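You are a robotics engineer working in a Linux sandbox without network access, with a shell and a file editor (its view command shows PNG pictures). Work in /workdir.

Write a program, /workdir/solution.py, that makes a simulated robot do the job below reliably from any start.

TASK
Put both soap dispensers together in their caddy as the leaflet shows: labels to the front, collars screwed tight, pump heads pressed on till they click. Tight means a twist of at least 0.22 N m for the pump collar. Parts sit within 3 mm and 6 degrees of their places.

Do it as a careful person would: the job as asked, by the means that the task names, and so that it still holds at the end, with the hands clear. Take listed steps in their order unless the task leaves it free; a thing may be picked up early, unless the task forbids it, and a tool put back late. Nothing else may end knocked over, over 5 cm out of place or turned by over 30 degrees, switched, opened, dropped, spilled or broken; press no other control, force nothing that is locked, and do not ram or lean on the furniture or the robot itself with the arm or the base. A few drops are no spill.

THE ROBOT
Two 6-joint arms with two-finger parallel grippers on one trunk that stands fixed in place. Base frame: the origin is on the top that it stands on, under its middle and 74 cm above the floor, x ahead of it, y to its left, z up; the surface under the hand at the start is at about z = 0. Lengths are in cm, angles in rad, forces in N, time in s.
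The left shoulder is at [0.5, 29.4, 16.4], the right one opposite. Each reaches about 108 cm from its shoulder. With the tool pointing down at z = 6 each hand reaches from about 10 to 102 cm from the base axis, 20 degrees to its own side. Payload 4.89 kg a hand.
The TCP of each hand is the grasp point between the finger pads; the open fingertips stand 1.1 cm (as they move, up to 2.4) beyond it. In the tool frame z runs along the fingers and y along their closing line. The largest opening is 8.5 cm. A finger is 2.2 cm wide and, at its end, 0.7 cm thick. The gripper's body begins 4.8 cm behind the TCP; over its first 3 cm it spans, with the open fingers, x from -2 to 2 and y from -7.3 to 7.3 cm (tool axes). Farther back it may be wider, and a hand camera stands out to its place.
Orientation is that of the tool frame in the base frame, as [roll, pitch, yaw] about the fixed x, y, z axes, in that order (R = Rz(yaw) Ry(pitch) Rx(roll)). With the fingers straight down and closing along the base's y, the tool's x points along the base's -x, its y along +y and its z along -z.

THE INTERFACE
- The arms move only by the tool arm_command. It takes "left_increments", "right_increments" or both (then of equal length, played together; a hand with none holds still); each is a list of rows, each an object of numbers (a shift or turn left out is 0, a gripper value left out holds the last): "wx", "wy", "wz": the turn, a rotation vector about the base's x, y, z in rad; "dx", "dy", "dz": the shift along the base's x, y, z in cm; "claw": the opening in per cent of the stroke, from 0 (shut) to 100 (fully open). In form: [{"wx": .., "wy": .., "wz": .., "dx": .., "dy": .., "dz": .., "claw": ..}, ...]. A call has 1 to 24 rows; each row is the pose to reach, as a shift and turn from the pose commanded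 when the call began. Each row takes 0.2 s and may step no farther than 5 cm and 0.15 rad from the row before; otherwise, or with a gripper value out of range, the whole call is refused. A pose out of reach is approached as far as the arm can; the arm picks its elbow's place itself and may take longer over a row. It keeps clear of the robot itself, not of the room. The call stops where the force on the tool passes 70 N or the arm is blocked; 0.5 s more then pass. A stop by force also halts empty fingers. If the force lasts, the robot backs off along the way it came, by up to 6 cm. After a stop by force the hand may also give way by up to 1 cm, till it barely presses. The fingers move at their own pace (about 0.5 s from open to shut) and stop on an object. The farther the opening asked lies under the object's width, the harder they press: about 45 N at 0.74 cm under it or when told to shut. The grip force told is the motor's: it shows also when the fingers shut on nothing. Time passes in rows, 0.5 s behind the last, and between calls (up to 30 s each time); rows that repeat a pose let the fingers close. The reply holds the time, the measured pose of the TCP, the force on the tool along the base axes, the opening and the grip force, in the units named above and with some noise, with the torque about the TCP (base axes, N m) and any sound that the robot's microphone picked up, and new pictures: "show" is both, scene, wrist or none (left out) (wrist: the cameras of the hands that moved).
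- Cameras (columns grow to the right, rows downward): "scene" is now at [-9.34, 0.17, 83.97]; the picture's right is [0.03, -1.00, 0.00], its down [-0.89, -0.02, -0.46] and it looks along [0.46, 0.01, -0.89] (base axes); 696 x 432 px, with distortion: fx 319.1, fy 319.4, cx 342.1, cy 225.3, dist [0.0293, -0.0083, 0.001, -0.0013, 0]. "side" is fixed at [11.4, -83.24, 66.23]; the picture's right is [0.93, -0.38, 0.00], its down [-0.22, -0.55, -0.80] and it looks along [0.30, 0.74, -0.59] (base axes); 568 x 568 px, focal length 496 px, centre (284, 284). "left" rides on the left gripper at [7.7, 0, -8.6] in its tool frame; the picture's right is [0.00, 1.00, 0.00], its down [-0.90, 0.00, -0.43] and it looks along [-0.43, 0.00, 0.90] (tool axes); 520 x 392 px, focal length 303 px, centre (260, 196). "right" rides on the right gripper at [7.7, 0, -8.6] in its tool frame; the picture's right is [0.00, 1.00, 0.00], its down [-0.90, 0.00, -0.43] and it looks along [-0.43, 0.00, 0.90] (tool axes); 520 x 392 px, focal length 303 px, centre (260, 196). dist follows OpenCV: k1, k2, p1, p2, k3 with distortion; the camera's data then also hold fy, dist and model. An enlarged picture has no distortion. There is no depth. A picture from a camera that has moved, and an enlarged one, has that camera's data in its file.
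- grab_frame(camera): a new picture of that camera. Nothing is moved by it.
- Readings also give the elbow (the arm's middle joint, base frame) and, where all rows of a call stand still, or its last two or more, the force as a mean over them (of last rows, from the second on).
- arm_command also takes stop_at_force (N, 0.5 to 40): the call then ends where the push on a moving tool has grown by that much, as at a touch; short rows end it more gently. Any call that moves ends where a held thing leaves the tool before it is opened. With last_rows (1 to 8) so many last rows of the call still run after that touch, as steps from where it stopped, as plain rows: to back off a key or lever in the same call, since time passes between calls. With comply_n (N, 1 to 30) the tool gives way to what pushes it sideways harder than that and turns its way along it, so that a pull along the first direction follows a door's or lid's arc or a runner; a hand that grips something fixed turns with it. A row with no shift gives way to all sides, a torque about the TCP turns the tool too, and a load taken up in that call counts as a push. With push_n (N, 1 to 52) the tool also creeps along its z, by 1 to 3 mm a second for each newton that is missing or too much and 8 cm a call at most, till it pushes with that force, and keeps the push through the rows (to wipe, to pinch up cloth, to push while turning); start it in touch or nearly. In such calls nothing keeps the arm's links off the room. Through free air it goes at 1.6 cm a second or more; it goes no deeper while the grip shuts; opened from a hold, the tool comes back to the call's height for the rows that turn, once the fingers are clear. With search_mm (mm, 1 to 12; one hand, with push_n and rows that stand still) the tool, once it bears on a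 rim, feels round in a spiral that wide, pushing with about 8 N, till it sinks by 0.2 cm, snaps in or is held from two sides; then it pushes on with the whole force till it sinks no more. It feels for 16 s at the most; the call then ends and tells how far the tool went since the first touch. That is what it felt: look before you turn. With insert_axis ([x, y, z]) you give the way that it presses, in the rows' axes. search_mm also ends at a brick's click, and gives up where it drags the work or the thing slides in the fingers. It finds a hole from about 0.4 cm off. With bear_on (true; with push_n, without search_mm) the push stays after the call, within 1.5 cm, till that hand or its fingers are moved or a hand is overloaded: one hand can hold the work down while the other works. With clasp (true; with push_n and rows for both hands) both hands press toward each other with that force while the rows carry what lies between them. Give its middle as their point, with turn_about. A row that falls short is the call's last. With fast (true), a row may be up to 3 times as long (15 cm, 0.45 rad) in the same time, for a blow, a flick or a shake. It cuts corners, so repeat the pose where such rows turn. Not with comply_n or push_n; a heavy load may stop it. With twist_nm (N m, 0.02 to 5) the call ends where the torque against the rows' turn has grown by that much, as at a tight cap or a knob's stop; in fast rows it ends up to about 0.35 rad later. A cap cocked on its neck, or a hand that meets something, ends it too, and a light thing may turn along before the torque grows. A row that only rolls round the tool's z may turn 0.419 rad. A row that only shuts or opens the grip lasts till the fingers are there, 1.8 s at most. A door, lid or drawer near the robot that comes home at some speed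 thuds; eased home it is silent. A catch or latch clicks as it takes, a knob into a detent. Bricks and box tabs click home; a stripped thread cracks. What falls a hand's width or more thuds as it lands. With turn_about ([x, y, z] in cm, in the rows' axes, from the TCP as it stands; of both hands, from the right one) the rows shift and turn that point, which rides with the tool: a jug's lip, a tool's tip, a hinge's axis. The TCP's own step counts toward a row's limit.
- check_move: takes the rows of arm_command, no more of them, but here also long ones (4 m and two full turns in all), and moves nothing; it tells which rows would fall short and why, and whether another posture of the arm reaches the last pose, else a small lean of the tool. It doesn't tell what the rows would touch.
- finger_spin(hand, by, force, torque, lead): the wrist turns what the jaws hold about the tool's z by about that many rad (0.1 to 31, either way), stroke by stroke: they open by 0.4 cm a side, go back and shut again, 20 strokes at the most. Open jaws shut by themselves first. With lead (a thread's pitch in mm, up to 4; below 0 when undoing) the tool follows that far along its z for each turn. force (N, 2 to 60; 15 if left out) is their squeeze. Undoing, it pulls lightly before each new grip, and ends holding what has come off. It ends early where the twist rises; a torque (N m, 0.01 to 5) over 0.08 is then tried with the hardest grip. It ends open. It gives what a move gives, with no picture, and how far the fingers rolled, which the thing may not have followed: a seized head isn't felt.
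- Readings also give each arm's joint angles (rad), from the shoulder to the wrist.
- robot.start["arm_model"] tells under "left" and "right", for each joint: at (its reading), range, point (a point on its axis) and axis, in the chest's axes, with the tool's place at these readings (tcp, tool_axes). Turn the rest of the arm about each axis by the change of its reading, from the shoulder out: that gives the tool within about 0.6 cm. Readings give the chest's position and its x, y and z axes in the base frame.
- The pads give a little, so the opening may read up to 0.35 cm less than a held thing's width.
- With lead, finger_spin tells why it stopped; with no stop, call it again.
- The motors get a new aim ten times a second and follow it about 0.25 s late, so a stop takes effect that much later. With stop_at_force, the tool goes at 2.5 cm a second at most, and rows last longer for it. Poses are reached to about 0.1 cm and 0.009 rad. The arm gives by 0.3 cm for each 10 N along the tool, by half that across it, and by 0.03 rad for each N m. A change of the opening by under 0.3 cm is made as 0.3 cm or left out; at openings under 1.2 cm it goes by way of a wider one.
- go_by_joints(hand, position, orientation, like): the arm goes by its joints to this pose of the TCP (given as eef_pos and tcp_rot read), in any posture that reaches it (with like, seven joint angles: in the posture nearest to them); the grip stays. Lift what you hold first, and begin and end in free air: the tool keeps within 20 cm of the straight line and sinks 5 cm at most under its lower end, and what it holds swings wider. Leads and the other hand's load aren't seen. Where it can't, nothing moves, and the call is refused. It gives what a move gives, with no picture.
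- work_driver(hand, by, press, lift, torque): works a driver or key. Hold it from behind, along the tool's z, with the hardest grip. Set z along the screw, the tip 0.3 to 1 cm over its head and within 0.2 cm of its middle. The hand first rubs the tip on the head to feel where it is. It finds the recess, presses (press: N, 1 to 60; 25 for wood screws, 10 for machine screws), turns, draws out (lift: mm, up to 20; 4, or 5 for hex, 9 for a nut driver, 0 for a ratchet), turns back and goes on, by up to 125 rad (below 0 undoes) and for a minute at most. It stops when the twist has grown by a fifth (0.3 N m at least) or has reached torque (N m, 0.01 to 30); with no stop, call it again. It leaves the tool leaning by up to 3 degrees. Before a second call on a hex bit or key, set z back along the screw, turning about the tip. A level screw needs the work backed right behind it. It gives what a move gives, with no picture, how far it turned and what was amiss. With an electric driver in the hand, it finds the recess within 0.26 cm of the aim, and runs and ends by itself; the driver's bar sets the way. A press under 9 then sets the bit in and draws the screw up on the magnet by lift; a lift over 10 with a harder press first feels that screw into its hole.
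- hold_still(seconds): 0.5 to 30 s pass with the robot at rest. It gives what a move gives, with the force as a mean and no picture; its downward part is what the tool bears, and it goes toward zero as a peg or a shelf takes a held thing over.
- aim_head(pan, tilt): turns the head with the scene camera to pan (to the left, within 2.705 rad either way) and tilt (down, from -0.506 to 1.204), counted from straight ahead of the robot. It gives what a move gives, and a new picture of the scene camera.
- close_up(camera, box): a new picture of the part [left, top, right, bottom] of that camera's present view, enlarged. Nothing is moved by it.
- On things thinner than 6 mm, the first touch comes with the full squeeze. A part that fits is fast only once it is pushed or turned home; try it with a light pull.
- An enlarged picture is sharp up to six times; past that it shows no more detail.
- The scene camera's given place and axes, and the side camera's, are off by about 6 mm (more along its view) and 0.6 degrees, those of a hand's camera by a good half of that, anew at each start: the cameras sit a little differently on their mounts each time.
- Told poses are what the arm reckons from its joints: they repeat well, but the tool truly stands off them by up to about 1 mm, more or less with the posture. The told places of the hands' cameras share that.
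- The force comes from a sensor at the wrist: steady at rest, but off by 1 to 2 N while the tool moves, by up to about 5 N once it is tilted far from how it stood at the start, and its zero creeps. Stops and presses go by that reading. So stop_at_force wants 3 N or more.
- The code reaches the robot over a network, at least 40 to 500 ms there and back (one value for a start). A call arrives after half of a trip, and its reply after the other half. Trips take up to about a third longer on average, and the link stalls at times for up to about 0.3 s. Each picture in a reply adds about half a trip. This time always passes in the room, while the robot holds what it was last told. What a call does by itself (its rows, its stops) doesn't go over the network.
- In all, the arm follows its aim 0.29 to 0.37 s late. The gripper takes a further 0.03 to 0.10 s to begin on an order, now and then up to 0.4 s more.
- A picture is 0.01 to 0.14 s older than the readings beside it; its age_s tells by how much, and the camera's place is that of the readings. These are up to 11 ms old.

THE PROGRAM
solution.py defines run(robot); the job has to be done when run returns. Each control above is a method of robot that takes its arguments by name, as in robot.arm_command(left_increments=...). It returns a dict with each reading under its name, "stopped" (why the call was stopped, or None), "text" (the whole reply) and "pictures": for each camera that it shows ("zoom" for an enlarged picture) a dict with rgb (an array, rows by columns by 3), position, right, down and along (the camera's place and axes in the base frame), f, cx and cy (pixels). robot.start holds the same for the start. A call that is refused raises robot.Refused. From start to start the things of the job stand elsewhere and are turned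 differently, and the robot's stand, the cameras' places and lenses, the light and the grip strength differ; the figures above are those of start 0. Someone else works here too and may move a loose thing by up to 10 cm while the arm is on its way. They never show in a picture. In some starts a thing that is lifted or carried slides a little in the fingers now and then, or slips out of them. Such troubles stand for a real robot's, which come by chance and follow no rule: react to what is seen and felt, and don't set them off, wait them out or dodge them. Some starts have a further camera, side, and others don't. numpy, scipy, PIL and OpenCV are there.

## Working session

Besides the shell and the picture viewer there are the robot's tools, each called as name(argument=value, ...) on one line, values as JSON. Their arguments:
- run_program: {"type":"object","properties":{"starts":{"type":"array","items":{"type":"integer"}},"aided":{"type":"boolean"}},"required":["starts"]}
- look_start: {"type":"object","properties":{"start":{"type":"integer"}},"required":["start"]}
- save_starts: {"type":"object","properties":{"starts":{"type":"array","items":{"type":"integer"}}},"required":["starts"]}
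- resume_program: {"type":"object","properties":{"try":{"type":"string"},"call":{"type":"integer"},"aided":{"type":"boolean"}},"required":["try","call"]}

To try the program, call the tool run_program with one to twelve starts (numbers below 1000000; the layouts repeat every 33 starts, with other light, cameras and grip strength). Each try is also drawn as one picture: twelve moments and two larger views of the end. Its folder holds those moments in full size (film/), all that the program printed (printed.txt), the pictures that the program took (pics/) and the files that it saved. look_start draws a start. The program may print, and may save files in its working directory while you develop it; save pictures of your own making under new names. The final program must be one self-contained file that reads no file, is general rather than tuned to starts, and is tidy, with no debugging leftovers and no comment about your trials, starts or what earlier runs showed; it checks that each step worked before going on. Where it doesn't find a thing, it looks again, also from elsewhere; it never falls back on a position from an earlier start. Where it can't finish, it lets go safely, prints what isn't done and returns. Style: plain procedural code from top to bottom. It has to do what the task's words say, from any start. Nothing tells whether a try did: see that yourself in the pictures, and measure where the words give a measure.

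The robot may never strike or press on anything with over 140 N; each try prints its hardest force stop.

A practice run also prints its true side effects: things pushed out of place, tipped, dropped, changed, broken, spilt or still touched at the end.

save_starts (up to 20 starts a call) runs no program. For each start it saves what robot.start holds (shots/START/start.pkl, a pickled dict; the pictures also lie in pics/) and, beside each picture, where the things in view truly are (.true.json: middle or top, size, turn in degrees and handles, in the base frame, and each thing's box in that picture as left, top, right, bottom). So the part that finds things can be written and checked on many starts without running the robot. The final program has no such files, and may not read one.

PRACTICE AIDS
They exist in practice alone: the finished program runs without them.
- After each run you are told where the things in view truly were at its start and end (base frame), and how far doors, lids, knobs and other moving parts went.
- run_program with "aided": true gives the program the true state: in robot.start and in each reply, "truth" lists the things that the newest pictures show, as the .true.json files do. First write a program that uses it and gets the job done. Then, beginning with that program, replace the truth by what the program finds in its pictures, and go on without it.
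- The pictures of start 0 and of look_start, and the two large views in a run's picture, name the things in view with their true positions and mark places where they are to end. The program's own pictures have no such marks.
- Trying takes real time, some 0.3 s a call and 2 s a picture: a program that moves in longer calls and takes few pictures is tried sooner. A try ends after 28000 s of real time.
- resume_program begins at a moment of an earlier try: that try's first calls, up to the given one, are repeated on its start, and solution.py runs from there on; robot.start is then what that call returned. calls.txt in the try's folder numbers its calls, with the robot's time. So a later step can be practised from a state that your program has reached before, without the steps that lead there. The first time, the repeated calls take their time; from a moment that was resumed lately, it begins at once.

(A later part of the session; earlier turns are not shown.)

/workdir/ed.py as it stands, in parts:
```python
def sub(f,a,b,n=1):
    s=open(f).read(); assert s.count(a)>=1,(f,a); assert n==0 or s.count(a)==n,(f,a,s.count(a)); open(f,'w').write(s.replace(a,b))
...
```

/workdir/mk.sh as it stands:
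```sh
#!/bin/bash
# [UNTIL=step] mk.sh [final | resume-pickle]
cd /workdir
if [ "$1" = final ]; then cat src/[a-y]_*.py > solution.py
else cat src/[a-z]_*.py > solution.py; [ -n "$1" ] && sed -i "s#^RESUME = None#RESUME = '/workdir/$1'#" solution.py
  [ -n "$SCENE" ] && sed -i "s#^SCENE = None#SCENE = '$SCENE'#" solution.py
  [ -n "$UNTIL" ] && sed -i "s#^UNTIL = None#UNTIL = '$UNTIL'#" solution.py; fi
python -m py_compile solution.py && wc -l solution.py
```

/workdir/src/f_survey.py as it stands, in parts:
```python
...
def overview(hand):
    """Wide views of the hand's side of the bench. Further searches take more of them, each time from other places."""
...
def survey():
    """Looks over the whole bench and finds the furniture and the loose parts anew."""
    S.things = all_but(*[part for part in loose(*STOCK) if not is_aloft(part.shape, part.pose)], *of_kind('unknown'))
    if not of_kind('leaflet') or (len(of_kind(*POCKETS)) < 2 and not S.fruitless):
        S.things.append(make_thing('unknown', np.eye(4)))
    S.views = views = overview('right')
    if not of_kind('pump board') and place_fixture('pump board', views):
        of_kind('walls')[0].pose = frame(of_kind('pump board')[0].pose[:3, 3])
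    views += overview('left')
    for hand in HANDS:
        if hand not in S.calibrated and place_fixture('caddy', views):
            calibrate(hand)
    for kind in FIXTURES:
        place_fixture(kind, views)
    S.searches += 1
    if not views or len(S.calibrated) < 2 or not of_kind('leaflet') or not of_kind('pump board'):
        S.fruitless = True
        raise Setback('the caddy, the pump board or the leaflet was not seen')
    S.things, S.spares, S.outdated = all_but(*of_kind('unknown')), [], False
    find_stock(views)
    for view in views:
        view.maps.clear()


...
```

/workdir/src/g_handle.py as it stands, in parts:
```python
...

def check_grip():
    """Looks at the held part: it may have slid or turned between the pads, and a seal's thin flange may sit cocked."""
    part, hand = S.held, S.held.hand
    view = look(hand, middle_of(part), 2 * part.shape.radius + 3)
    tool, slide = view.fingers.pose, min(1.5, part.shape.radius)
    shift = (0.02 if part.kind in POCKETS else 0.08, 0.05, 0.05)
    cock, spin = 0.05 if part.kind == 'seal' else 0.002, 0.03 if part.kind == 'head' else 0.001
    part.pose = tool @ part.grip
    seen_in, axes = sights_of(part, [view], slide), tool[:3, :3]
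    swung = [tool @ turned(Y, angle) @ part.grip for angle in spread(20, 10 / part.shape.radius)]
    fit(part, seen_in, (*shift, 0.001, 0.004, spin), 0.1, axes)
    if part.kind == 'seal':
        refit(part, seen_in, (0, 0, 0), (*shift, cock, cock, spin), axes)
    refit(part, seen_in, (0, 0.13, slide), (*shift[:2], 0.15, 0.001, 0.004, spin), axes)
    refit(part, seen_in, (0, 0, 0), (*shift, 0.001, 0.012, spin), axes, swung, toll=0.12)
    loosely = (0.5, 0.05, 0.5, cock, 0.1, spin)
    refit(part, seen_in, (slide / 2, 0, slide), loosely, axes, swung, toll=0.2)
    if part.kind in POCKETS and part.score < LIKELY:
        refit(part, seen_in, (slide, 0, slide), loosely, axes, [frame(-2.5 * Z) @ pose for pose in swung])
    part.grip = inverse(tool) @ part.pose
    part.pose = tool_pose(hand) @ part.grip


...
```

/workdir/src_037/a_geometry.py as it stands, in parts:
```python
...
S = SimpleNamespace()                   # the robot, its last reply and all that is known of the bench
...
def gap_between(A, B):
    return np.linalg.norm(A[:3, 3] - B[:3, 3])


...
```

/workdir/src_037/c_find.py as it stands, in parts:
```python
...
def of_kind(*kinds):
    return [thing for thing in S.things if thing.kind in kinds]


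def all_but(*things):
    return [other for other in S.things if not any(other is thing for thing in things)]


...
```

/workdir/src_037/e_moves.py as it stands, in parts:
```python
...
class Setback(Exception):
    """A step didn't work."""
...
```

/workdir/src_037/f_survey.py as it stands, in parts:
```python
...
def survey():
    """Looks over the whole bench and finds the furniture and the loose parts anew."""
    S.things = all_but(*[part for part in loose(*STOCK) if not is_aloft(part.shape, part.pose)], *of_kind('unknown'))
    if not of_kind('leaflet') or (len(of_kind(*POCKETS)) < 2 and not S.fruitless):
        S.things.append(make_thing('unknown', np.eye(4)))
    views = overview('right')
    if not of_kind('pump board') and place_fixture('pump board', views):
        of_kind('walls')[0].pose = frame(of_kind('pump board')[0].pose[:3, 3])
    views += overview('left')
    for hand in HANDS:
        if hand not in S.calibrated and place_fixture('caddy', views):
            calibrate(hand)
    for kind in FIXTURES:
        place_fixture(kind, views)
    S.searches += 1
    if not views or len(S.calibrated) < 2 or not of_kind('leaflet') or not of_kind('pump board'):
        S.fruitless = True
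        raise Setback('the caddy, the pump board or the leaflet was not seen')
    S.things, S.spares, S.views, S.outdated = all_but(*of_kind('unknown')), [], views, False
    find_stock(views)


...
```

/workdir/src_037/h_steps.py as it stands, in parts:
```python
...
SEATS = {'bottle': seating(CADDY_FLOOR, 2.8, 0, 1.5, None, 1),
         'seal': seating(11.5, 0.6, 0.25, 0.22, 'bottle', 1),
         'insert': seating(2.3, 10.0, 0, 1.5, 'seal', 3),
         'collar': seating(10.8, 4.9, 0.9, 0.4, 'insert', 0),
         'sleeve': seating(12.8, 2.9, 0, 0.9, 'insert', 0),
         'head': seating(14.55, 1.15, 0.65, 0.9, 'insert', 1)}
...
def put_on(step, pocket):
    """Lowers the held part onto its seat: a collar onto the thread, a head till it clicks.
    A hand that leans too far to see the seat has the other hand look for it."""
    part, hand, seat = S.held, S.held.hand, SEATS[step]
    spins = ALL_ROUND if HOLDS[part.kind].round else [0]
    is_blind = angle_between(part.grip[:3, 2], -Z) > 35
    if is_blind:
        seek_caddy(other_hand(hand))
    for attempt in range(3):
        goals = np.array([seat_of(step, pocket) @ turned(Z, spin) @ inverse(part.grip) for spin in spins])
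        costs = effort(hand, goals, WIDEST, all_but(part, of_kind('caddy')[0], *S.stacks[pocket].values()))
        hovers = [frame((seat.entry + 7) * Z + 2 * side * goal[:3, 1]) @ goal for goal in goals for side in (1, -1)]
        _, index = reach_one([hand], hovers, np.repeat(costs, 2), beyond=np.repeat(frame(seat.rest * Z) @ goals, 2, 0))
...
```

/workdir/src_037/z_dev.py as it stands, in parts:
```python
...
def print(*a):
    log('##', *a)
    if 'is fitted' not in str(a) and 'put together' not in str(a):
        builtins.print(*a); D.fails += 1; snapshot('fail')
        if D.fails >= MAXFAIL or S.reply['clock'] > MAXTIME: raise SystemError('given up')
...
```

```bash
cd /workdir; python - <<'E'
from ed import *
sub(F,"""    S.views = views = overview('right')
""","""    S.views, views = [], overview('right')
""")
sub(F,"""    S.things, S.spares, S.outdated = all_but(*of_kind('unknown')), [], False
""","""    S.things, S.spares, S.views, S.outdated = all_but(*of_kind('unknown')), [], views, False
""")
sub(H,"""    part, hand, seat = S.held, S.held.hand, SEATS[step]
    spins""","""    part, hand, seat, first_grip = S.held, S.held.hand, SEATS[step], S.held.grip
    spins""")
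sub(H,"""        check_grip()
        if not is_blind and not sight_seat""","""        check_grip()
        if step == 'bottle' and gap_between(part.grip, first_grip) > 2:
            part.direct = False
            raise Setback(f'the {part.kind} has slid too far in the fingers')
        if not is_blind and not sight_seat""")
E
grep -h "^    grip" runs/03[0-7]_*/log.txt | grep bottle | awk '{print}' | sed 's/.*err\[/[/' | awk '{gsub(/[\[\]]/," "); e=sqrt($1*$1+$2*$2+$3*$3); if(e>0.3) print e, $0}' | sort -n | tail; grep -h "^    grip" runs/03[0-7]_*/log.txt | grep bottle | wc -l; sed -n 1,60p src/d_arms.py
```

```text
0.308221  -0.05  0.14 -0.27  truetilt90 dyaw180
0.318277  -0.    0.22 -0.23  truetilt90 dyaw39
0.344964  -0.05 -0.29 -0.18  truetilt90 dyaw135
0.349428  -0.07 -0.04  0.34  truetilt0 dyaw-0
2.88158   0.15 -0.21  2.87  truetilt9 dyaw-1
3.42761   0.06 -0.85  3.32  truetilt14 dyaw0
227


# ---------------------------------------------------------------- the arms and the room they need
# The robot is taken as balls: rows of x, y, z and radius.

TURNING = [0, 1, 3, 4, 5, 6]
DOWNWARD = turned(Y, 180)
SNUG, ROOMY = 0.08, 2.0
SHY = 1.0                               # the robot keeps at least so far from itself


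def tool_pose(hand):
    return frame(S.reply[hand + '_eef_pos'], Rotation.from_euler('xyz', S.reply[hand + '_tcp_rot']).as_rotvec())


def joints_of(hand):
    return np.array(S.reply[hand + '_joint angles'])[TURNING]


def gap_of(hand):
    return S.reply[hand + '_finger_gap']


def other_hand(hand):
    return HANDS[hand == 'left']


def beads(start, end, radius):
    count = int(np.linalg.norm(np.subtract(end, start)) / radius) + 2
    return np.c_[np.linspace(start, end, count), np.full(count, radius)]


def make_arm(hand):
    start, model = S.robot.start, S.robot.start['arm_model'][hand]
    chest = frame_from_axes(start['chest position'], start['chest axes'])
    tool = chest @ frame_from_axes(model['tcp'], model['tool_axes'])
    points = apply(chest, np.array(model['point'])[TURNING])
    axes = unit(np.array(model['axis'])[TURNING] @ chest[:3, :3].T)
    twists = np.zeros((6, 4, 4))
    twists[:, :3, :3], twists[:, :3, 3] = np.cross(np.eye(3), axes[:, None]), np.cross(points, axes)
    base, shoulder, elbow, wrist, knee, heel = points
    side, corner = unit(shoulder - base), knee + axes[4] * (axes[4] @ (heel - knee))
    parts = [beads(base + 4 * side, shoulder + 2 * side, 6.3),
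             np.r_[beads(shoulder, elbow + 13 * side, 5.5), beads(elbow + 2 * side, elbow + 14 * side, 5.8)],
             np.r_[beads(elbow, wrist, 4.3), beads(elbow, elbow + 6 * unit(wrist - elbow), 6.0)],
             beads(wrist - 2.5 * side, knee, 4.8),
             np.r_[beads(knee, corner, 4.6), beads(corner - 2 * tool[:3, 2], corner + 2 * tool[:3, 2], 4.6)]]
    limits = np.array(model['range'])[TURNING] + (0.1, -0.1)
    limits[2], limits[4] = limits[2] + (0.17, 0.06), (0.4, np.pi - 0.4)
    return SimpleNamespace(at=np.array(model['at'])[TURNING], limits=limits, points=points, axes=axes, twists=twists,
                           tool=tool, corner=corner, balls=np.vstack(parts),
                           link=np.repeat(range(5), [len(part) for part in parts]), barred=[])


def joint_turn(arm, joint, angles):
    """The motions that turning one joint of the model's posture by each of the angles makes."""
    twist, angles = arm.twists[joint], angles[:, None, None]
    return np.eye(4) + np.sin(angles) * twist + (1 - np.cos(angles)) * (twist @ twist)
```

```bash
cd /workdir; ./mk.sh final; rm -rf runs/0[01]*/pics runs/02*/pics; (while true; do echo $(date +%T) $(free -m | awk 'NR==2{print $3,$7}') $(ps -eo rss,comm --sort=-rss | awk 'NR>1&&NR<14{printf "%d ",$1/1024}'); sleep 30; done > mem.log 2>&1 &)
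```

```text
1873 solution.py
```

run_program(starts=[467,475,476,481,482,483,484,485,486,489])

```text
start 467: the program ran to its end; ended at 920 s after 448 calls; force stops 0; side effects: none; picture: runs/038_start467/film.png
truly, at the start (base frame, cm): soap caddy middle [32.9, 13.5, 1.8], turned -108.0 degrees; hand soap bottle middle [21.8, 58.2, 2.7], turned 91.0 degrees; neck seal middle [29.0, 40.5, 1.4], turned 88.0 degrees; pump insert middle [43.5, -5.5, 8.1], turned -90.0 degrees; stem sleeve middle [21.0, -18.5, 0.6], turned -82.0 degrees; dish soap bottle middle [19.6, 40.0, 6.1], turned 143.0 degrees; neck seal middle [42.8, 24.6, 0.4], turned -3.0 degrees; pump insert middle [43.5, -14.5, 8.1], turned -90.0 degrees; stem sleeve middle [19.4, 6.7, 0.6], turned 151.0 degrees; pump collar middle [28.0, -2.0, 2.0], turned -90.0 degrees; pump head middle [34.6, -5.5, 2.1], turned -90.0 degrees; pump collar middle [28.0, -18.0, 2.0], turned -90.0 degrees; pump head middle [34.6, -14.5, 2.1], turned -90.0 degrees; pump board middle [36.0, -10.0, 5.7], turned -90.0 degrees; leaflet middle [57.8, 14.2, 13.3], turned -92.0 degrees; napkin middle [37.2, -38.3, 2.7], its own corners [[41.1, -38.1, 0.6], [45.0, -44.4, 2.5], [28.7, -51.2, 0.7], [29.4, -26.4, 4.4]], 36% lying open
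truly, at the end (base frame, cm): soap caddy middle [33.0, 13.5, 1.8], turned -109.0 degrees; hand soap bottle middle [34.5, 17.9, 6.5], turned -111.0 degrees; neck seal middle [34.5, 17.8, 11.9], turned 72.0 degrees; pump insert middle [34.5, 17.8, 9.0], turned -69.0 degrees; stem sleeve middle [34.5, 17.9, 13.4], turned -57.0 degrees; dish soap bottle middle [31.5, 9.2, 6.5], turned -111.0 degrees; neck seal middle [31.5, 9.2, 11.9], turned -21.0 degrees; pump insert middle [31.5, 9.2, 9.0], turned -68.0 degrees; stem sleeve middle [31.6, 9.2, 13.4], turned 163.0 degrees; pump collar middle [31.5, 9.2, 11.8], turned -109.0 degrees; pump head middle [33.3, 18.3, 15.7], turned -110.0 degrees; pump collar middle [34.5, 17.9, 11.8], turned -83.0 degrees; pump head middle [30.3, 9.7, 15.7], turned -110.0 degrees; napkin middle [37.2, -38.3, 2.7], its own corners [[41.1, -38.1, 0.6], [45.0, -44.4, 2.5], [28.7, -51.2, 0.7], [29.4, -26.4, 4.4]], 36% lying open; linen basket middle [37.0, -40.5, 3.3], turned -90.0 degrees; bottle board middle [32.8, 40.6, 0.7], turned -83.0 degrees
196 s: the bottle is fitted (green bottle)
345 s: the bottle is fitted (amber bottle)
372 s: the seal is fitted (green bottle)
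410 s: the seal is fitted (amber bottle)
455 s: the insert is fitted (green bottle)
495 s: the insert is fitted (amber bottle)
632 s: the collar is fitted (green bottle)
771 s: the collar is fitted (amber bottle)
811 s: the sleeve is fitted (green bottle)
848 s: the sleeve is fitted (amber bottle)
882 s: the head is fitted (green bottle)
914 s: the head is fitted (amber bottle)
Both dispensers are put together.

start 475: the program ran to its end; ended at 991 s after 486 calls; force stops 0; side effects: none; picture: runs/038_start475/film.png
truly, at the start (base frame, cm): soap caddy middle [33.4, 14.5, 1.8], turned -100.0 degrees; hand soap bottle middle [40.0, 53.5, 5.7], turned -80.0 degrees; neck seal middle [38.1, 31.6, 1.4], turned -53.0 degrees; pump insert middle [43.5, -5.5, 8.1], turned -90.0 degrees; stem sleeve middle [34.4, -23.2, 0.6], turned -115.0 degrees; dish soap bottle middle [18.8, 37.7, 6.1], turned 141.0 degrees; neck seal middle [27.9, 38.5, 1.4], turned 24.0 degrees; pump insert middle [43.5, -14.5, 8.1], turned -90.0 degrees; stem sleeve middle [24.6, 24.3, 0.6], turned -100.0 degrees; pump collar middle [28.0, -2.0, 2.0], turned -90.0 degrees; pump head middle [34.6, -5.5, 2.1], turned -90.0 degrees; pump collar middle [28.0, -18.0, 2.0], turned -90.0 degrees; pump head middle [34.6, -14.5, 2.1], turned -90.0 degrees; pump board middle [36.0, -10.0, 5.7], turned -90.0 degrees; leaflet middle [58.6, 12.5, 13.3], turned -91.0 degrees; bottle board middle [32.7, 39.8, 0.7], turned -88.0 degrees
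truly, at the end (base frame, cm): soap caddy middle [33.4, 14.5, 1.8], turned -100.0 degrees; hand soap bottle middle [34.2, 19.1, 6.5], turned -102.0 degrees; neck seal middle [32.6, 10.0, 11.9], turned -87.0 degrees; pump insert middle [34.2, 19.1, 9.0], turned -80.0 degrees; stem sleeve middle [34.2, 19.1, 13.4], turned -67.0 degrees; dish soap bottle middle [32.6, 10.0, 6.5], turned -102.0 degrees; neck seal middle [34.2, 19.1, 11.9], turned 18.0 degrees; pump insert middle [32.6, 10.0, 9.0], turned -68.0 degrees; stem sleeve middle [32.6, 10.1, 13.4], turned -112.0 degrees; pump collar middle [32.6, 10.0, 11.8], turned -101.0 degrees; pump head middle [32.8, 19.3, 15.6], turned -101.0 degrees; pump collar middle [34.2, 19.1, 11.8], turned -87.0 degrees; pump head middle [31.3, 10.3, 15.7], turned -101.0 degrees; napkin middle [37.2, -38.3, 2.7], its own corners [[41.1, -38.1, 0.6], [45.0, -44.4, 2.5], [28.7, -51.2, 0.7], [29.4, -26.4, 4.4]], 36% lying open; linen basket middle [37.0, -40.5, 3.3], turned -90.0 degrees
172 s: the green bottle has slid too far in the fingers
249 s: the bottle is fitted (green bottle)
291 s: the bottle is fitted (amber bottle)
317 s: the seal is fitted (green bottle)
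355 s: the seal is fitted (amber bottle)
399 s: the insert is fitted (green bottle)
440 s: the insert is fitted (amber bottle)
453 s: the collar is not where it was seen
607 s: the collar is fitted (green bottle)
847 s: the collar is fitted (amber bottle)
883 s: the sleeve is fitted (green bottle)
917 s: the sleeve is fitted (amber bottle)
951 s: the head is fitted (green bottle)
985 s: the head is fitted (amber bottle)
Both dispensers are put together.

start 476: the program ran to its end; ended at 758 s after 390 calls; force stops 0; side effects: none; picture: runs/038_start476/film.png
truly, at the start (base frame, cm): soap caddy middle [35.3, -0.7, 1.8], turned -88.0 degrees; hand soap bottle middle [27.5, 37.3, 5.7], turned -90.0 degrees; neck seal middle [35.2, 18.6, 1.4], turned -40.0 degrees; pump insert middle [42.0, -20.5, 8.1], turned -89.0 degrees; stem sleeve middle [44.0, 6.7, 0.6], turned 98.0 degrees; dish soap bottle middle [18.6, 11.2, 5.7], turned 38.0 degrees; neck seal middle [36.2, 29.9, 1.4], turned -154.0 degrees; pump insert middle [42.1, -29.5, 8.1], turned -89.0 degrees; stem sleeve middle [40.4, -34.1, 1.6], turned 20.0 degrees; pump collar middle [26.5, -17.1, 2.0], turned -89.0 degrees; pump head middle [33.0, -19.6, 2.1], turned 39.0 degrees; pump collar middle [26.6, -33.1, 2.0], turned -89.0 degrees; pump head middle [33.2, -29.6, 2.1], turned -89.0 degrees; leaflet middle [57.5, -1.3, 13.3], turned -90.0 degrees; pump board middle [34.6, -25.1, 5.7], turned -89.0 degrees; bottle board middle [35.0, 24.0, 0.7], turned -90.0 degrees
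truly, at the end (base frame, cm): soap caddy middle [35.3, -0.7, 1.8], turned -88.0 degrees; hand soap bottle middle [35.2, 3.9, 6.5], turned -90.0 degrees; neck seal middle [35.2, 3.8, 11.9], turned -53.0 degrees; pump insert middle [35.2, 3.8, 9.0], turned -65.0 degrees; stem sleeve middle [35.5, -5.4, 13.4], turned 106.0 degrees; dish soap bottle middle [35.5, -5.3, 6.5], turned -90.0 degrees; neck seal middle [35.5, -5.2, 11.9], turned 149.0 degrees; pump insert middle [35.5, -5.3, 9.0], turned -55.0 degrees; stem sleeve middle [35.2, 3.8, 13.4], turned 36.0 degrees; pump collar middle [35.2, 3.9, 11.8], turned 142.0 degrees; pump head middle [34.2, -5.4, 15.7], turned -88.0 degrees; pump collar middle [35.5, -5.3, 11.8], turned -74.0 degrees; pump head middle [33.8, 3.8, 15.7], turned -89.0 degrees; napkin middle [37.2, -53.3, 2.7], its own corners [[41.1, -53.1, 0.6], [45.0, -59.4, 2.5], [28.7, -66.2, 0.7], [29.4, -41.4, 4.4]], 36% lying open; linen basket middle [37.0, -55.5, 3.3], turned -90.0 degrees
159 s: the bottle is fitted (green bottle)
202 s: the bottle is fitted (amber bottle)
227 s: the seal is fitted (green bottle)
250 s: the seal is fitted (amber bottle)
292 s: the insert is fitted (green bottle)
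331 s: the insert is fitted (amber bottle)
477 s: the collar is fitted (green bottle)
622 s: the collar is fitted (amber bottle)
650 s: the sleeve is fitted (green bottle)
685 s: the sleeve is fitted (amber bottle)
720 s: the head is fitted (green bottle)
753 s: the head is fitted (amber bottle)
Both dispensers are put together.

start 481: the program ran to its end; ended at 992 s after 540 calls; force stops 0; side effects: none; picture: runs/038_start481/film.png
truly, at the start (base frame, cm): soap caddy middle [34.7, -2.4, 1.8], turned -93.0 degrees; hand soap bottle middle [32.5, 14.3, 6.7], turned -145.0 degrees; neck seal middle [45.1, 7.6, 0.4], turned -9.0 degrees; pump insert middle [42.8, -20.7, 8.1], turned -91.0 degrees; stem sleeve middle [21.5, -6.6, 0.6], turned -121.0 degrees; dish soap bottle middle [18.5, 4.8, 5.7], turned -38.0 degrees; neck seal middle [25.5, 22.8, 1.4], turned -106.0 degrees; pump insert middle [42.6, -29.7, 8.1], turned -91.0 degrees; stem sleeve middle [19.4, -13.0, 0.6], turned -103.0 degrees; pump collar middle [27.4, -16.9, 2.0], turned -91.0 degrees; pump head middle [34.0, -20.5, 2.1], turned -91.0 degrees; pump collar middle [27.1, -32.9, 2.0], turned -91.0 degrees; pump head middle [33.8, -29.5, 2.1], turned -91.0 degrees; leaflet middle [59.2, -0.2, 13.3], turned -93.0 degrees; pump board middle [35.2, -25.0, 5.7], turned -91.0 degrees; napkin middle [37.2, -53.3, 2.7], its own corners [[41.1, -53.1, 0.6], [45.0, -59.4, 2.5], [28.7, -66.2, 0.7], [29.4, -41.4, 4.4]], 36% lying open
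truly, at the end (base frame, cm): soap caddy middle [34.7, -2.5, 1.8], turned -93.0 degrees; hand soap bottle middle [35.0, 2.2, 6.5], turned -95.0 degrees; neck seal middle [34.4, -7.0, 11.9], turned -36.0 degrees; pump insert middle [34.4, -7.0, 9.0], turned -74.0 degrees; stem sleeve middle [34.4, -7.0, 13.4], turned -135.0 degrees; dish soap bottle middle [34.4, -7.1, 6.5], turned -95.0 degrees; neck seal middle [35.0, 2.1, 11.9], turned -125.0 degrees; pump insert middle [35.0, 2.1, 9.0], turned -60.0 degrees; stem sleeve middle [35.0, 2.1, 13.4], turned -106.0 degrees; pump collar middle [35.0, 2.2, 11.8], turned 55.0 degrees; pump head middle [33.0, -6.9, 15.6], turned -95.0 degrees; pump collar middle [34.4, -7.1, 11.8], turned -93.0 degrees; pump head middle [33.7, 2.2, 15.7], turned -95.0 degrees; napkin middle [37.2, -53.3, 2.7], its own corners [[41.1, -53.1, 0.6], [45.0, -59.4, 2.5], [28.7, -66.2, 0.7], [29.4, -41.4, 4.4]], 36% lying open; linen basket middle [37.0, -55.5, 3.3], turned -90.0 degrees
149 s: the bottle is fitted (amber bottle)
190 s: the bottle is fitted (green bottle)
226 s: the seal is fitted (amber bottle)
248 s: the seal is fitted (green bottle)
289 s: the insert is fitted (amber bottle)
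327 s: the insert is fitted (green bottle)
461 s: the collar is fitted (amber bottle)
621 s: the collar is fitted (green bottle)
657 s: the sleeve is fitted (amber bottle)
684 s: the sleeve is fitted (green bottle)
695 s: the head slipped out of the fingers
793 s: the head is fitted (amber bottle)
985 s: the head is fitted (green bottle)
Both dispensers are put together.

start 482: the program ran to its end; ended at 1342 s after 804 calls; force stops 0; side effects: none; picture: runs/038_start482/film.png
truly, at the start (base frame, cm): soap caddy middle [36.3, 15.5, 1.8], turned -104.0 degrees; hand soap bottle middle [19.4, 29.2, 5.7], turned 171.0 degrees; neck seal middle [43.9, 34.7, 1.4], turned 78.0 degrees; pump insert middle [42.4, -5.7, 8.1], turned -92.0 degrees; stem sleeve middle [39.0, -0.4, 1.6], turned -19.0 degrees; dish soap bottle middle [38.3, 47.4, 6.7], turned 39.0 degrees; neck seal middle [38.4, 36.5, 1.4], turned 154.0 degrees; pump insert middle [42.1, -14.7, 8.1], turned -92.0 degrees; stem sleeve middle [27.0, -6.5, 1.6], turned 150.0 degrees; pump collar middle [27.0, -1.7, 2.0], turned -92.0 degrees; pump head middle [33.6, -5.4, 2.1], turned -92.0 degrees; pump collar middle [24.5, -19.3, 2.0], turned -125.0 degrees; pump head middle [33.3, -14.4, 2.1], turned -92.0 degrees; leaflet middle [58.5, 14.4, 13.3], turned -93.0 degrees; pump board middle [34.8, -10.0, 5.7], turned -92.0 degrees; bottle board middle [35.0, 38.8, 0.7], turned -88.0 degrees
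truly, at the end (base frame, cm): soap caddy middle [36.3, 15.5, 1.8], turned -105.0 degrees; hand soap bottle middle [37.5, 19.9, 6.5], turned -105.0 degrees; neck seal middle [35.2, 11.0, 11.9], turned 31.0 degrees; pump insert middle [37.5, 20.0, 9.0], turned -66.0 degrees; stem sleeve middle [35.1, 11.0, 13.4], turned 22.0 degrees; dish soap bottle middle [35.2, 11.0, 6.5], turned -106.0 degrees; neck seal middle [37.5, 19.9, 11.9], turned 127.0 degrees; pump insert middle [35.1, 11.0, 9.0], turned -84.0 degrees; stem sleeve middle [37.5, 20.0, 13.4], turned 167.0 degrees; pump collar middle [37.5, 19.9, 11.8], turned -79.0 degrees; pump head middle [36.2, 20.3, 15.6], turned -104.0 degrees; pump collar middle [35.2, 11.0, 11.8], turned -126.0 degrees; pump head middle [33.8, 11.4, 15.7], turned -106.0 degrees; napkin middle [37.2, -38.3, 2.7], its own corners [[41.1, -38.1, 0.6], [45.0, -44.4, 2.5], [28.7, -51.2, 0.7], [29.4, -26.4, 4.4]], 36% lying open; linen basket middle [37.0, -40.5, 3.3], turned -90.0 degrees; bottle board middle [35.0, 38.8, 0.7], turned -88.0 degrees
175 s: the bottle is fitted (amber bottle)
233 s: the bottle is fitted (green bottle)
243 s: the fingers missed the seal
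267 s: the seal is fitted (amber bottle)
275 s: the seal is not where it was seen
372 s: the seal is fitted (green bottle)
408 s: the insert is fitted (amber bottle)
446 s: the insert is fitted (green bottle)
580 s: the collar is fitted (amber bottle)
718 s: the collar is fitted (green bottle)
746 s: the sleeve is fitted (amber bottle)
756 s: the sleeve is not where it was seen
768 s: the sleeve slipped out of the fingers
869 s: the sleeve is fitted (green bottle)
900 s: the head is fitted (amber bottle)
914 s: the head slipped out of the fingers
1050 s: the head is not where it was seen
1177 s: the head is not where it was seen
1338 s: the head is fitted (green bottle)
Both dispensers are put together.

start 483: the program ran to its end; ended at 838 s after 379 calls; force stops 0; side effects: none; picture: runs/038_start483/film.png
truly, at the start (base frame, cm): soap caddy middle [36.2, 10.7, 1.8], turned -84.0 degrees; hand soap bottle middle [21.9, 24.8, 5.7], turned -164.0 degrees; neck seal middle [25.9, 9.3, 0.4], turned 115.0 degrees; pump insert middle [43.5, -10.5, 8.1], turned -90.0 degrees; stem sleeve middle [15.9, 6.3, 0.6], turned -49.0 degrees; dish soap bottle middle [20.0, 34.2, 5.7], turned -122.0 degrees; neck seal middle [29.9, 36.9, 1.4], turned -15.0 degrees; pump insert middle [43.5, -19.5, 8.1], turned -90.0 degrees; stem sleeve middle [33.5, -29.8, 0.6], turned -25.0 degrees; pump collar middle [26.6, -9.3, 2.0], turned 163.0 degrees; pump head middle [36.2, -10.5, 2.1], turned -40.0 degrees; pump collar middle [28.0, -23.0, 2.0], turned -90.0 degrees; pump head middle [34.6, -19.5, 2.1], turned -90.0 degrees; leaflet middle [59.4, 10.0, 13.3], turned -95.0 degrees; pump board middle [36.0, -15.0, 5.7], turned -90.0 degrees; bottle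 board middle [35.0, 34.0, 0.7], turned -90.0 degrees
truly, at the end (base frame, cm): soap caddy middle [36.3, 10.7, 1.8], turned -85.0 degrees; hand soap bottle middle [35.9, 15.3, 6.5], turned -87.0 degrees; neck seal middle [36.6, 6.1, 11.9], turned 118.0 degrees; pump insert middle [36.7, 6.1, 9.0], turned -87.0 degrees; stem sleeve middle [36.7, 6.1, 13.4], turned -60.0 degrees; dish soap bottle middle [36.7, 6.1, 6.5], turned -87.0 degrees; neck seal middle [35.9, 15.3, 11.9], turned -28.0 degrees; pump insert middle [35.8, 15.3, 9.0], turned -68.0 degrees; pump collar middle [36.7, 6.1, 11.8], turned 144.0 degrees; pump head middle [35.3, 6.0, 15.7], turned -86.0 degrees; pump collar middle [35.9, 15.3, 11.8], turned -62.0 degrees; pump head middle [34.5, 15.2, 15.7], turned -86.0 degrees; napkin middle [37.2, -43.3, 2.7], its own corners [[41.1, -43.1, 0.6], [45.0, -49.4, 2.5], [28.7, -56.2, 0.7], [29.4, -31.4, 4.4]], 36% lying open; linen basket middle [37.0, -45.5, 3.3], turned -90.0 degrees; bottle board middle [35.0, 34.0, 0.7], turned -90.0 degrees
178 s: the bottle is fitted (amber bottle)
247 s: the bottle is fitted (green bottle)
279 s: the seal is fitted (amber bottle)
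318 s: the seal is fitted (green bottle)
366 s: the insert is fitted (amber bottle)
414 s: the insert is fitted (green bottle)
536 s: the collar is fitted (amber bottle)
679 s: the collar is fitted (green bottle)
718 s: the sleeve is fitted (amber bottle)
754 s: the sleeve is fitted (green bottle)
792 s: the head is fitted (amber bottle)
832 s: the head is fitted (green bottle)
Both dispensers are put together.

start 484: the program ran to its end; ended at 784 s after 394 calls; force stops 0; side effects: none; picture: runs/038_start484/film.png
truly, at the start (base frame, cm): soap caddy middle [33.1, 9.0, 1.8], turned -85.0 degrees; hand soap bottle middle [20.9, 24.8, 5.7], turned 97.0 degrees; pump insert middle [43.5, -10.5, 8.1], turned -90.0 degrees; stem sleeve middle [22.9, -1.1, 0.6], turned 31.0 degrees; dish soap bottle middle [45.3, 47.9, 6.0], turned -72.0 degrees; neck seal middle [44.3, 16.8, 0.4], turned 143.0 degrees; pump insert middle [43.5, -19.5, 8.1], turned -90.0 degrees; stem sleeve middle [32.2, -29.3, 0.6], turned -39.0 degrees; pump collar middle [28.0, -7.0, 2.0], turned -90.0 degrees; pump head middle [36.8, -9.4, 2.1], turned -37.0 degrees; pump collar middle [28.0, -23.0, 2.0], turned -90.0 degrees; pump head middle [34.6, -19.5, 2.1], turned -90.0 degrees; leaflet middle [60.2, 9.6, 13.3], turned -89.0 degrees; pump board middle [36.0, -15.0, 5.7], turned -90.0 degrees; bottle board middle [35.0, 34.0, 0.7], turned -90.0 degrees; napkin middle [37.2, -43.3, 2.7], its own corners [[41.1, -43.1, 0.6], [45.0, -49.4, 2.5], [28.7, -56.2, 0.7], [29.4, -31.4, 4.4]], 36% lying open
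truly, at the end (base frame, cm): soap caddy middle [33.1, 8.9, 1.8], turned -85.0 degrees; hand soap bottle middle [32.7, 13.5, 6.5], turned -87.0 degrees; pump insert middle [33.5, 4.3, 9.0], turned -72.0 degrees; stem sleeve middle [32.7, 13.4, 13.4], turned 35.0 degrees; dish soap bottle middle [33.5, 4.3, 6.5], turned -87.0 degrees; neck seal middle [33.6, 4.3, 11.9], turned 129.0 degrees; pump insert middle [32.7, 13.4, 9.0], turned -61.0 degrees; stem sleeve middle [33.6, 4.3, 13.4], turned -14.0 degrees; pump collar middle [32.7, 13.5, 11.8], turned -96.0 degrees; pump head middle [31.4, 13.4, 15.7], turned -86.0 degrees; pump collar middle [33.5, 4.3, 11.8], turned -63.0 degrees; pump head middle [32.2, 4.2, 15.7], turned -85.0 degrees; napkin middle [37.2, -43.3, 2.7], its own corners [[41.1, -43.1, 0.6], [45.0, -49.4, 2.5], [28.7, -56.2, 0.7], [29.4, -31.4, 4.4]], 36% lying open; linen basket middle [37.0, -45.5, 3.3], turned -90.0 degrees
168 s: the bottle is fitted (amber bottle)
216 s: the bottle is fitted (green bottle)
255 s: the seal is fitted (amber bottle)
279 s: the seal is fitted (green bottle)
319 s: the insert is fitted (amber bottle)
360 s: the insert is fitted (green bottle)
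493 s: the collar is fitted (amber bottle)
647 s: the collar is fitted (green bottle)
676 s: the sleeve is fitted (amber bottle)
707 s: the sleeve is fitted (green bottle)
746 s: the head is fitted (amber bottle)
779 s: the head is fitted (green bottle)
Both dispensers are put together.

start 485: the program ran to its end; ended at 829 s after 439 calls; force stops 0; side effects: none; picture: runs/038_start485/film.png
truly, at the start (base frame, cm): soap caddy middle [34.5, 10.0, 1.8], turned -89.0 degrees; hand soap bottle middle [21.3, 42.1, 5.7], turned -3.0 degrees; neck seal middle [47.1, 40.2, 0.4], turned 140.0 degrees; pump insert middle [43.2, -9.9, 8.1], turned -92.0 degrees; stem sleeve middle [12.9, -0.8, 0.6], turned 178.0 degrees; dish soap bottle middle [38.8, 26.5, 6.7], turned 38.0 degrees; neck seal middle [43.6, 13.4, 0.4], turned -150.0 degrees; pump insert middle [42.8, -18.9, 8.1], turned -92.0 degrees; stem sleeve middle [25.8, 18.5, 0.6], turned -27.0 degrees; pump collar middle [27.8, -5.8, 2.0], turned -92.0 degrees; pump head middle [36.4, -10.1, 2.1], turned 125.0 degrees; pump collar middle [27.2, -21.8, 2.0], turned -92.0 degrees; pump head middle [34.0, -18.6, 2.1], turned -92.0 degrees; leaflet middle [58.7, 8.3, 13.3], turned -89.0 degrees; pump board middle [35.5, -14.1, 5.7], turned -92.0 degrees; bottle board middle [34.1, 33.8, 0.7], turned -91.0 degrees
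truly, at the end (base frame, cm): soap caddy middle [34.5, 10.0, 1.8], turned -89.0 degrees; hand soap bottle middle [34.5, 14.5, 6.5], turned -90.0 degrees; neck seal middle [34.7, 5.4, 11.9], turned 90.0 degrees; pump insert middle [34.5, 14.5, 9.0], turned -68.0 degrees; stem sleeve middle [34.6, 14.5, 13.4], turned -167.0 degrees; dish soap bottle middle [34.7, 5.3, 6.5], turned -90.0 degrees; neck seal middle [34.5, 14.5, 11.9], turned -150.0 degrees; pump insert middle [34.6, 5.4, 9.0], turned -61.0 degrees; stem sleeve middle [34.7, 5.4, 13.4], turned -26.0 degrees; pump collar middle [34.5, 14.5, 11.8], turned -102.0 degrees; pump head middle [33.2, 14.5, 15.7], turned -92.0 degrees; pump collar middle [34.7, 5.3, 11.8], turned -82.0 degrees; pump head middle [33.3, 5.4, 15.7], turned -90.0 degrees; napkin middle [37.2, -43.3, 2.7], its own corners [[41.1, -43.1, 0.6], [45.0, -49.4, 2.5], [28.7, -56.2, 0.7], [29.4, -31.4, 4.4]], 36% lying open; linen basket middle [37.0, -45.5, 3.3], turned -90.0 degrees; bottle board middle [34.1, 33.8, 0.7], turned -91.0 degrees
162 s: the bottle is fitted (green bottle)
223 s: the bottle is fitted (amber bottle)
255 s: the seal is fitted (green bottle)
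276 s: the seal is fitted (amber bottle)
319 s: the insert is fitted (green bottle)
358 s: the insert is fitted (amber bottle)
488 s: the collar is fitted (green bottle)
635 s: the collar is fitted (amber bottle)
667 s: the sleeve is fitted (green bottle)
714 s: the sleeve is fitted (amber bottle)
763 s: the head does not sit as it should
785 s: the head is fitted (green bottle)
826 s: the head is fitted (amber bottle)
Both dispensers are put together.

start 486: the program ran to its end; ended at 1110 s after 516 calls; force stops 0; side effects: none; picture: runs/038_start486/film.png
truly, at the start (base frame, cm): soap caddy middle [34.0, -1.7, 1.8], turned -91.0 degrees; hand soap bottle middle [21.0, 16.0, 5.7], turned 2.0 degrees; neck seal middle [30.6, 31.1, 1.4], turned -84.0 degrees; pump insert middle [41.0, -19.1, 8.1], turned -86.0 degrees; stem sleeve middle [41.6, -6.3, 0.6], turned -66.0 degrees; dish soap bottle middle [21.7, 40.8, 2.7], turned 15.0 degrees; neck seal middle [41.0, 23.5, 1.4], turned 55.0 degrees; pump insert middle [41.6, -28.1, 8.1], turned -86.0 degrees; stem sleeve middle [48.3, -28.2, 0.6], turned -43.0 degrees; pump collar middle [25.3, -16.6, 2.0], turned -86.0 degrees; pump head middle [32.2, -19.7, 2.1], turned -86.0 degrees; pump collar middle [26.3, -32.6, 2.0], turned -86.0 degrees; pump head middle [32.8, -28.7, 2.1], turned -86.0 degrees; leaflet middle [60.8, 0.2, 13.3], turned -88.0 degrees; napkin middle [37.3, -53.3, 2.7], its own corners [[41.1, -53.1, 0.6], [45.0, -59.4, 2.5], [28.7, -66.2, 0.7], [29.4, -41.4, 4.4]], 36% lying open; linen basket middle [37.0, -55.5, 3.3], turned -90.0 degrees
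truly, at the end (base frame, cm): soap caddy middle [33.9, -1.5, 1.8], turned -91.0 degrees; hand soap bottle middle [34.0, 3.1, 6.5], turned -93.0 degrees; neck seal middle [34.0, 3.1, 11.9], turned -132.0 degrees; pump insert middle [34.0, 3.1, 9.0], turned -76.0 degrees; stem sleeve middle [34.0, 3.1, 13.4], turned -49.0 degrees; dish soap bottle middle [33.8, -6.1, 6.5], turned -93.0 degrees; neck seal middle [33.8, -6.2, 11.9], turned -3.0 degrees; pump insert middle [33.8, -6.1, 9.0], turned -48.0 degrees; stem sleeve middle [33.7, -6.1, 13.4], turned -38.0 degrees; pump collar middle [33.8, -6.1, 11.8], turned -92.0 degrees; pump head middle [32.6, 3.1, 15.7], turned -92.0 degrees; pump collar middle [34.0, 3.1, 11.8], turned -75.0 degrees; pump head middle [32.4, -6.0, 15.7], turned -93.0 degrees; napkin middle [37.3, -53.3, 2.7], its own corners [[41.1, -53.1, 0.6], [45.0, -59.4, 2.5], [28.7, -66.2, 0.7], [29.4, -41.4, 4.4]], 36% lying open; linen basket middle [37.0, -55.5, 3.3], turned -90.0 degrees
191 s: the bottle is fitted (amber bottle)
396 s: the bottle is fitted (green bottle)
427 s: the seal is fitted (amber bottle)
458 s: the seal is fitted (green bottle)
504 s: the insert is fitted (amber bottle)
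554 s: the insert is fitted (green bottle)
709 s: the collar is fitted (amber bottle)
736 s: the insert no longer shows on its seat
794 s: the insert is fitted (green bottle)
954 s: the collar is fitted (green bottle)
991 s: the sleeve is fitted (amber bottle)
1027 s: the sleeve is fitted (green bottle)
1066 s: the head is fitted (amber bottle)
1105 s: the head is fitted (green bottle)
Both dispensers are put together.

start 489: the program ran to its end; ended at 906 s after 467 calls; force stops 0; side effects: none; picture: runs/038_start489/film.png
truly, at the start (base frame, cm): soap caddy middle [31.8, 17.6, 1.8], turned -99.0 degrees; hand soap bottle middle [29.8, 34.4, 6.7], turned 28.0 degrees; neck seal middle [26.5, 46.9, 1.4], turned -162.0 degrees; pump insert middle [43.5, -0.5, 8.1], turned -90.0 degrees; stem sleeve middle [51.1, -6.9, 0.6], turned -73.0 degrees; dish soap bottle middle [18.7, 31.2, 5.7], turned -129.0 degrees; neck seal middle [21.6, 16.6, 0.4], turned -146.0 degrees; pump insert middle [43.5, -9.5, 8.1], turned -90.0 degrees; stem sleeve middle [41.0, 5.1, 1.6], turned -64.0 degrees; pump collar middle [28.0, 3.0, 2.0], turned -90.0 degrees; pump head middle [37.4, -1.1, 2.1], turned 162.0 degrees; pump collar middle [28.0, -13.0, 2.0], turned -90.0 degrees; pump head middle [34.6, -9.5, 2.1], turned -90.0 degrees; leaflet middle [58.7, 19.3, 13.3], turned -86.0 degrees; pump board middle [36.0, -5.0, 5.7], turned -90.0 degrees; bottle board middle [35.0, 44.0, 0.7], turned -90.0 degrees
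truly, at the end (base frame, cm): soap caddy middle [31.4, 17.5, 1.8], turned -105.0 degrees; hand soap bottle middle [32.7, 21.9, 6.5], turned -105.0 degrees; neck seal middle [30.2, 13.0, 11.9], turned 124.0 degrees; pump insert middle [30.3, 13.0, 9.0], turned -87.0 degrees; stem sleeve middle [32.7, 21.8, 13.4], turned -43.0 degrees; dish soap bottle middle [30.3, 13.0, 6.5], turned -106.0 degrees; neck seal middle [32.7, 21.8, 11.9], turned -135.0 degrees; pump insert middle [32.7, 21.9, 9.0], turned -69.0 degrees; stem sleeve middle [30.3, 13.0, 13.4], turned -64.0 degrees; pump collar middle [32.7, 21.9, 11.8], turned -83.0 degrees; pump head middle [29.0, 13.4, 15.7], turned -105.0 degrees; pump collar middle [30.3, 13.0, 11.8], turned -94.0 degrees; pump head middle [31.4, 22.2, 15.7], turned -106.0 degrees; napkin middle [37.2, -33.3, 2.7], its own corners [[41.1, -33.1, 0.6], [45.0, -39.4, 2.5], [28.7, -46.2, 0.7], [29.4, -21.4, 4.4]], 36% lying open; linen basket middle [37.0, -35.5, 3.3], turned -90.0 degrees; bottle board middle [35.0, 44.0, 0.7], turned -90.0 degrees
186 s: the bottle is fitted (amber bottle)
247 s: the bottle is fitted (green bottle)
279 s: the seal is fitted (amber bottle)
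316 s: the seal is fitted (green bottle)
357 s: the insert is fitted (amber bottle)
394 s: the insert is fitted (green bottle)
523 s: the collar is fitted (amber bottle)
537 s: the fingers missed the collar
550 s: the collar is not where it was seen
752 s: the collar is fitted (green bottle)
801 s: the sleeve is fitted (amber bottle)
830 s: the sleeve is fitted (green bottle)
860 s: the head is fitted (amber bottle)
902 s: the head is fitted (green bottle)
Both dispensers are put together.
```

View /workdir/runs/038_start483/film.png

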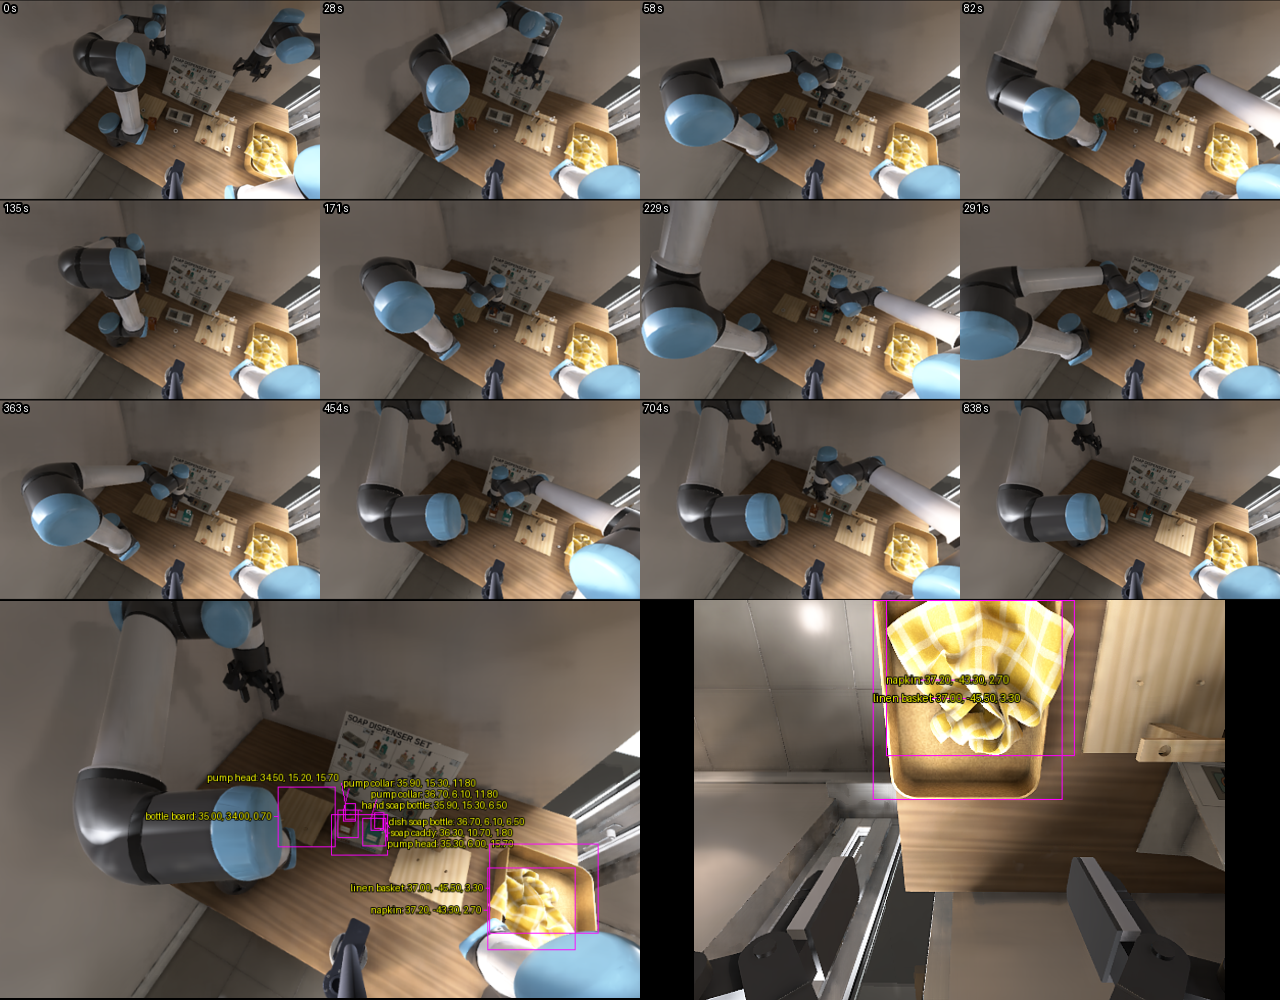

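```bash
cd /workdir; awk 'NR%10==0' mem.log | head -14; ls runs/038_start486 runs/038_start486/film; ls runs/038_start486/pics | grep png | wc -l; awk '$0 ~ / (7[0-9][0-9])(\.[0-9]*)? s/' runs/038_start486/calls.txt | cut -c1-170 | head -70
```

```text
00:58:09 2408 1576 293 245 245 242 242 241 238 235 232 230 25 24
01:03:12 1712 2271 184 180 177 172 171 171 168 168 168 167 25 25
01:08:12 1899 2085 344 187 184 179 179 178 175 174 172 170 25 25
01:13:13 1770 2214 196 187 184 179 179 179 178 174 172 170 25 25
01:18:13 1803 2181 206 196 193 187 184 179 178 175 172 170 25 25
01:23:14 1801 2183 299 204 203 196 193 187 175 170 167 25 25 15
01:28:15 1041 2943 240 208 204 181 25 20 15 15 15 15 15 4
01:33:15 539 3444 205 25 16 15 4 3 3 3 3 2 2 1
01:38:16 519 3464 195 25 16 15 4 3 3 3 3 2 2 1
01:43:16 398 3586 25 15 4 3 3 3 3 2 2 2 2 1
runs/038_start486:
calls.txt
film
film.png
pics
printed.txt
solution.py

runs/038_start486/film:
00_0s.png
01_38s.png
02_62s.png
03_131s.png
04_171s.png
05_246s.png
06_306s.png
07_432s.png
08_536s.png
09_780s.png
10_960s.png
11_1110s.png
122
329 701.8 s arm_command
330 703.9 s arm_command
331 706.0 s arm_command
332 707.5 s arm_command
333 709.1 s arm_command
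334 709.5 s close_up
335 710.6 s check_move
336 714.6 s arm_command
337 715.0 s check_move
338 720.0 s arm_command
339 721.6 s arm_command
340 721.9 s close_up
341 723.0 s check_move
342 724.4 s arm_command
343 728.3 s arm_command
344 730.3 s arm_command
345 731.5 s arm_command
346 732.9 s arm_command
347 733.5 s check_move
348 736.0 s arm_command
349 736.4 s close_up
350 737.2 s close_up
351 737.9 s close_up
352 738.7 s close_up
353 740.0 s check_move
354 742.7 s arm_command
355 746.9 s arm_command
356 748.3 s arm_command
357 749.9 s arm_command
358 750.6 s check_move
359 753.2 s arm_command
360 753.8 s check_move
361 756.6 s arm_command
362 757.0 s close_up
363 757.8 s check_move
364 760.8 s arm_command
365 761.2 s close_up
366 762.7 s check_move
367 765.1 s arm_command
368 768.9 s arm_command
369 770.5 s arm_command
370 772.8 s arm_command
371 774.1 s arm_command
372 774.6 s check_move
373 776.0 s arm_command
374 776.4 s close_up
375 777.4 s close_up
376 778.1 s close_up
377 779.8 s arm_command
378 781.0 s arm_command
379 786.0 s arm_command
380 790.8 s arm_command
381 792.2 s arm_command
382 793.9 s arm_command
383 794.2 s close_up
384 795.2 s check_move
385 797.6 s arm_command
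386 798.0 s close_up
387 799.4 s check_move
```

```bash
cd /workdir; ls runs/038_start486/pics | grep png | tr '\n' ' ' | cut -c1-400; echo; python - <<'E'
import re,glob,subprocess
def pics(run):
    calls=[l.split() for l in open(f'runs/{run}/calls.txt')]
    pc=[(int(c[0]),float(c[1])) for c in calls if c[-1] in('close_up','grab_frame')]
    fs=[f for f in sorted(glob.glob(f'runs/{run}/pics/*.png')) if not f.split('/')[-1].startswith('000')]
    return pc,fs
for r in ('038_start486','038_start483','038_start484'):
    pc,fs=pics(r); print(len(pc),len(fs),pc[-3:],fs[-3:])
E
```

```text
000_left.png 000_right.png 000_scene.png 000_side.png 006_right.png 009_right.png 013_right.png 016_right.png 023_left.png 026_left.png 030_left.png 033_left.png 037_left.png 041_zoom.png 044_zoom.png 048_zoom.png 051_zoom.png 057_zoom.png 063_zoom.png 067_zoom.png 070_zoom.png 074_zoom.png 079_zoom.png 086_zoom.png 089_zoom.png 093_zoom.png 096_zoom.png 107_zoom.png 108_zoom.png 112_zoom.png 117_

118 118 [(505, 1087.8), (511, 1100.8), (514, 1105.2)] ['runs/038_start486/pics/556_zoom.png', 'runs/038_start486/pics/562_zoom.png', 'runs/038_start486/pics/565_zoom.png']
89 89 [(367, 813.1), (374, 827.9), (377, 832.5)] ['runs/038_start483/pics/412_zoom.png', 'runs/038_start483/pics/420_zoom.png', 'runs/038_start483/pics/423_zoom.png']
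96 96 [(382, 763.6), (389, 775.9), (392, 779.5)] ['runs/038_start484/pics/426_zoom.png', 'runs/038_start484/pics/433_zoom.png', 'runs/038_start484/pics/436_zoom.png']
```

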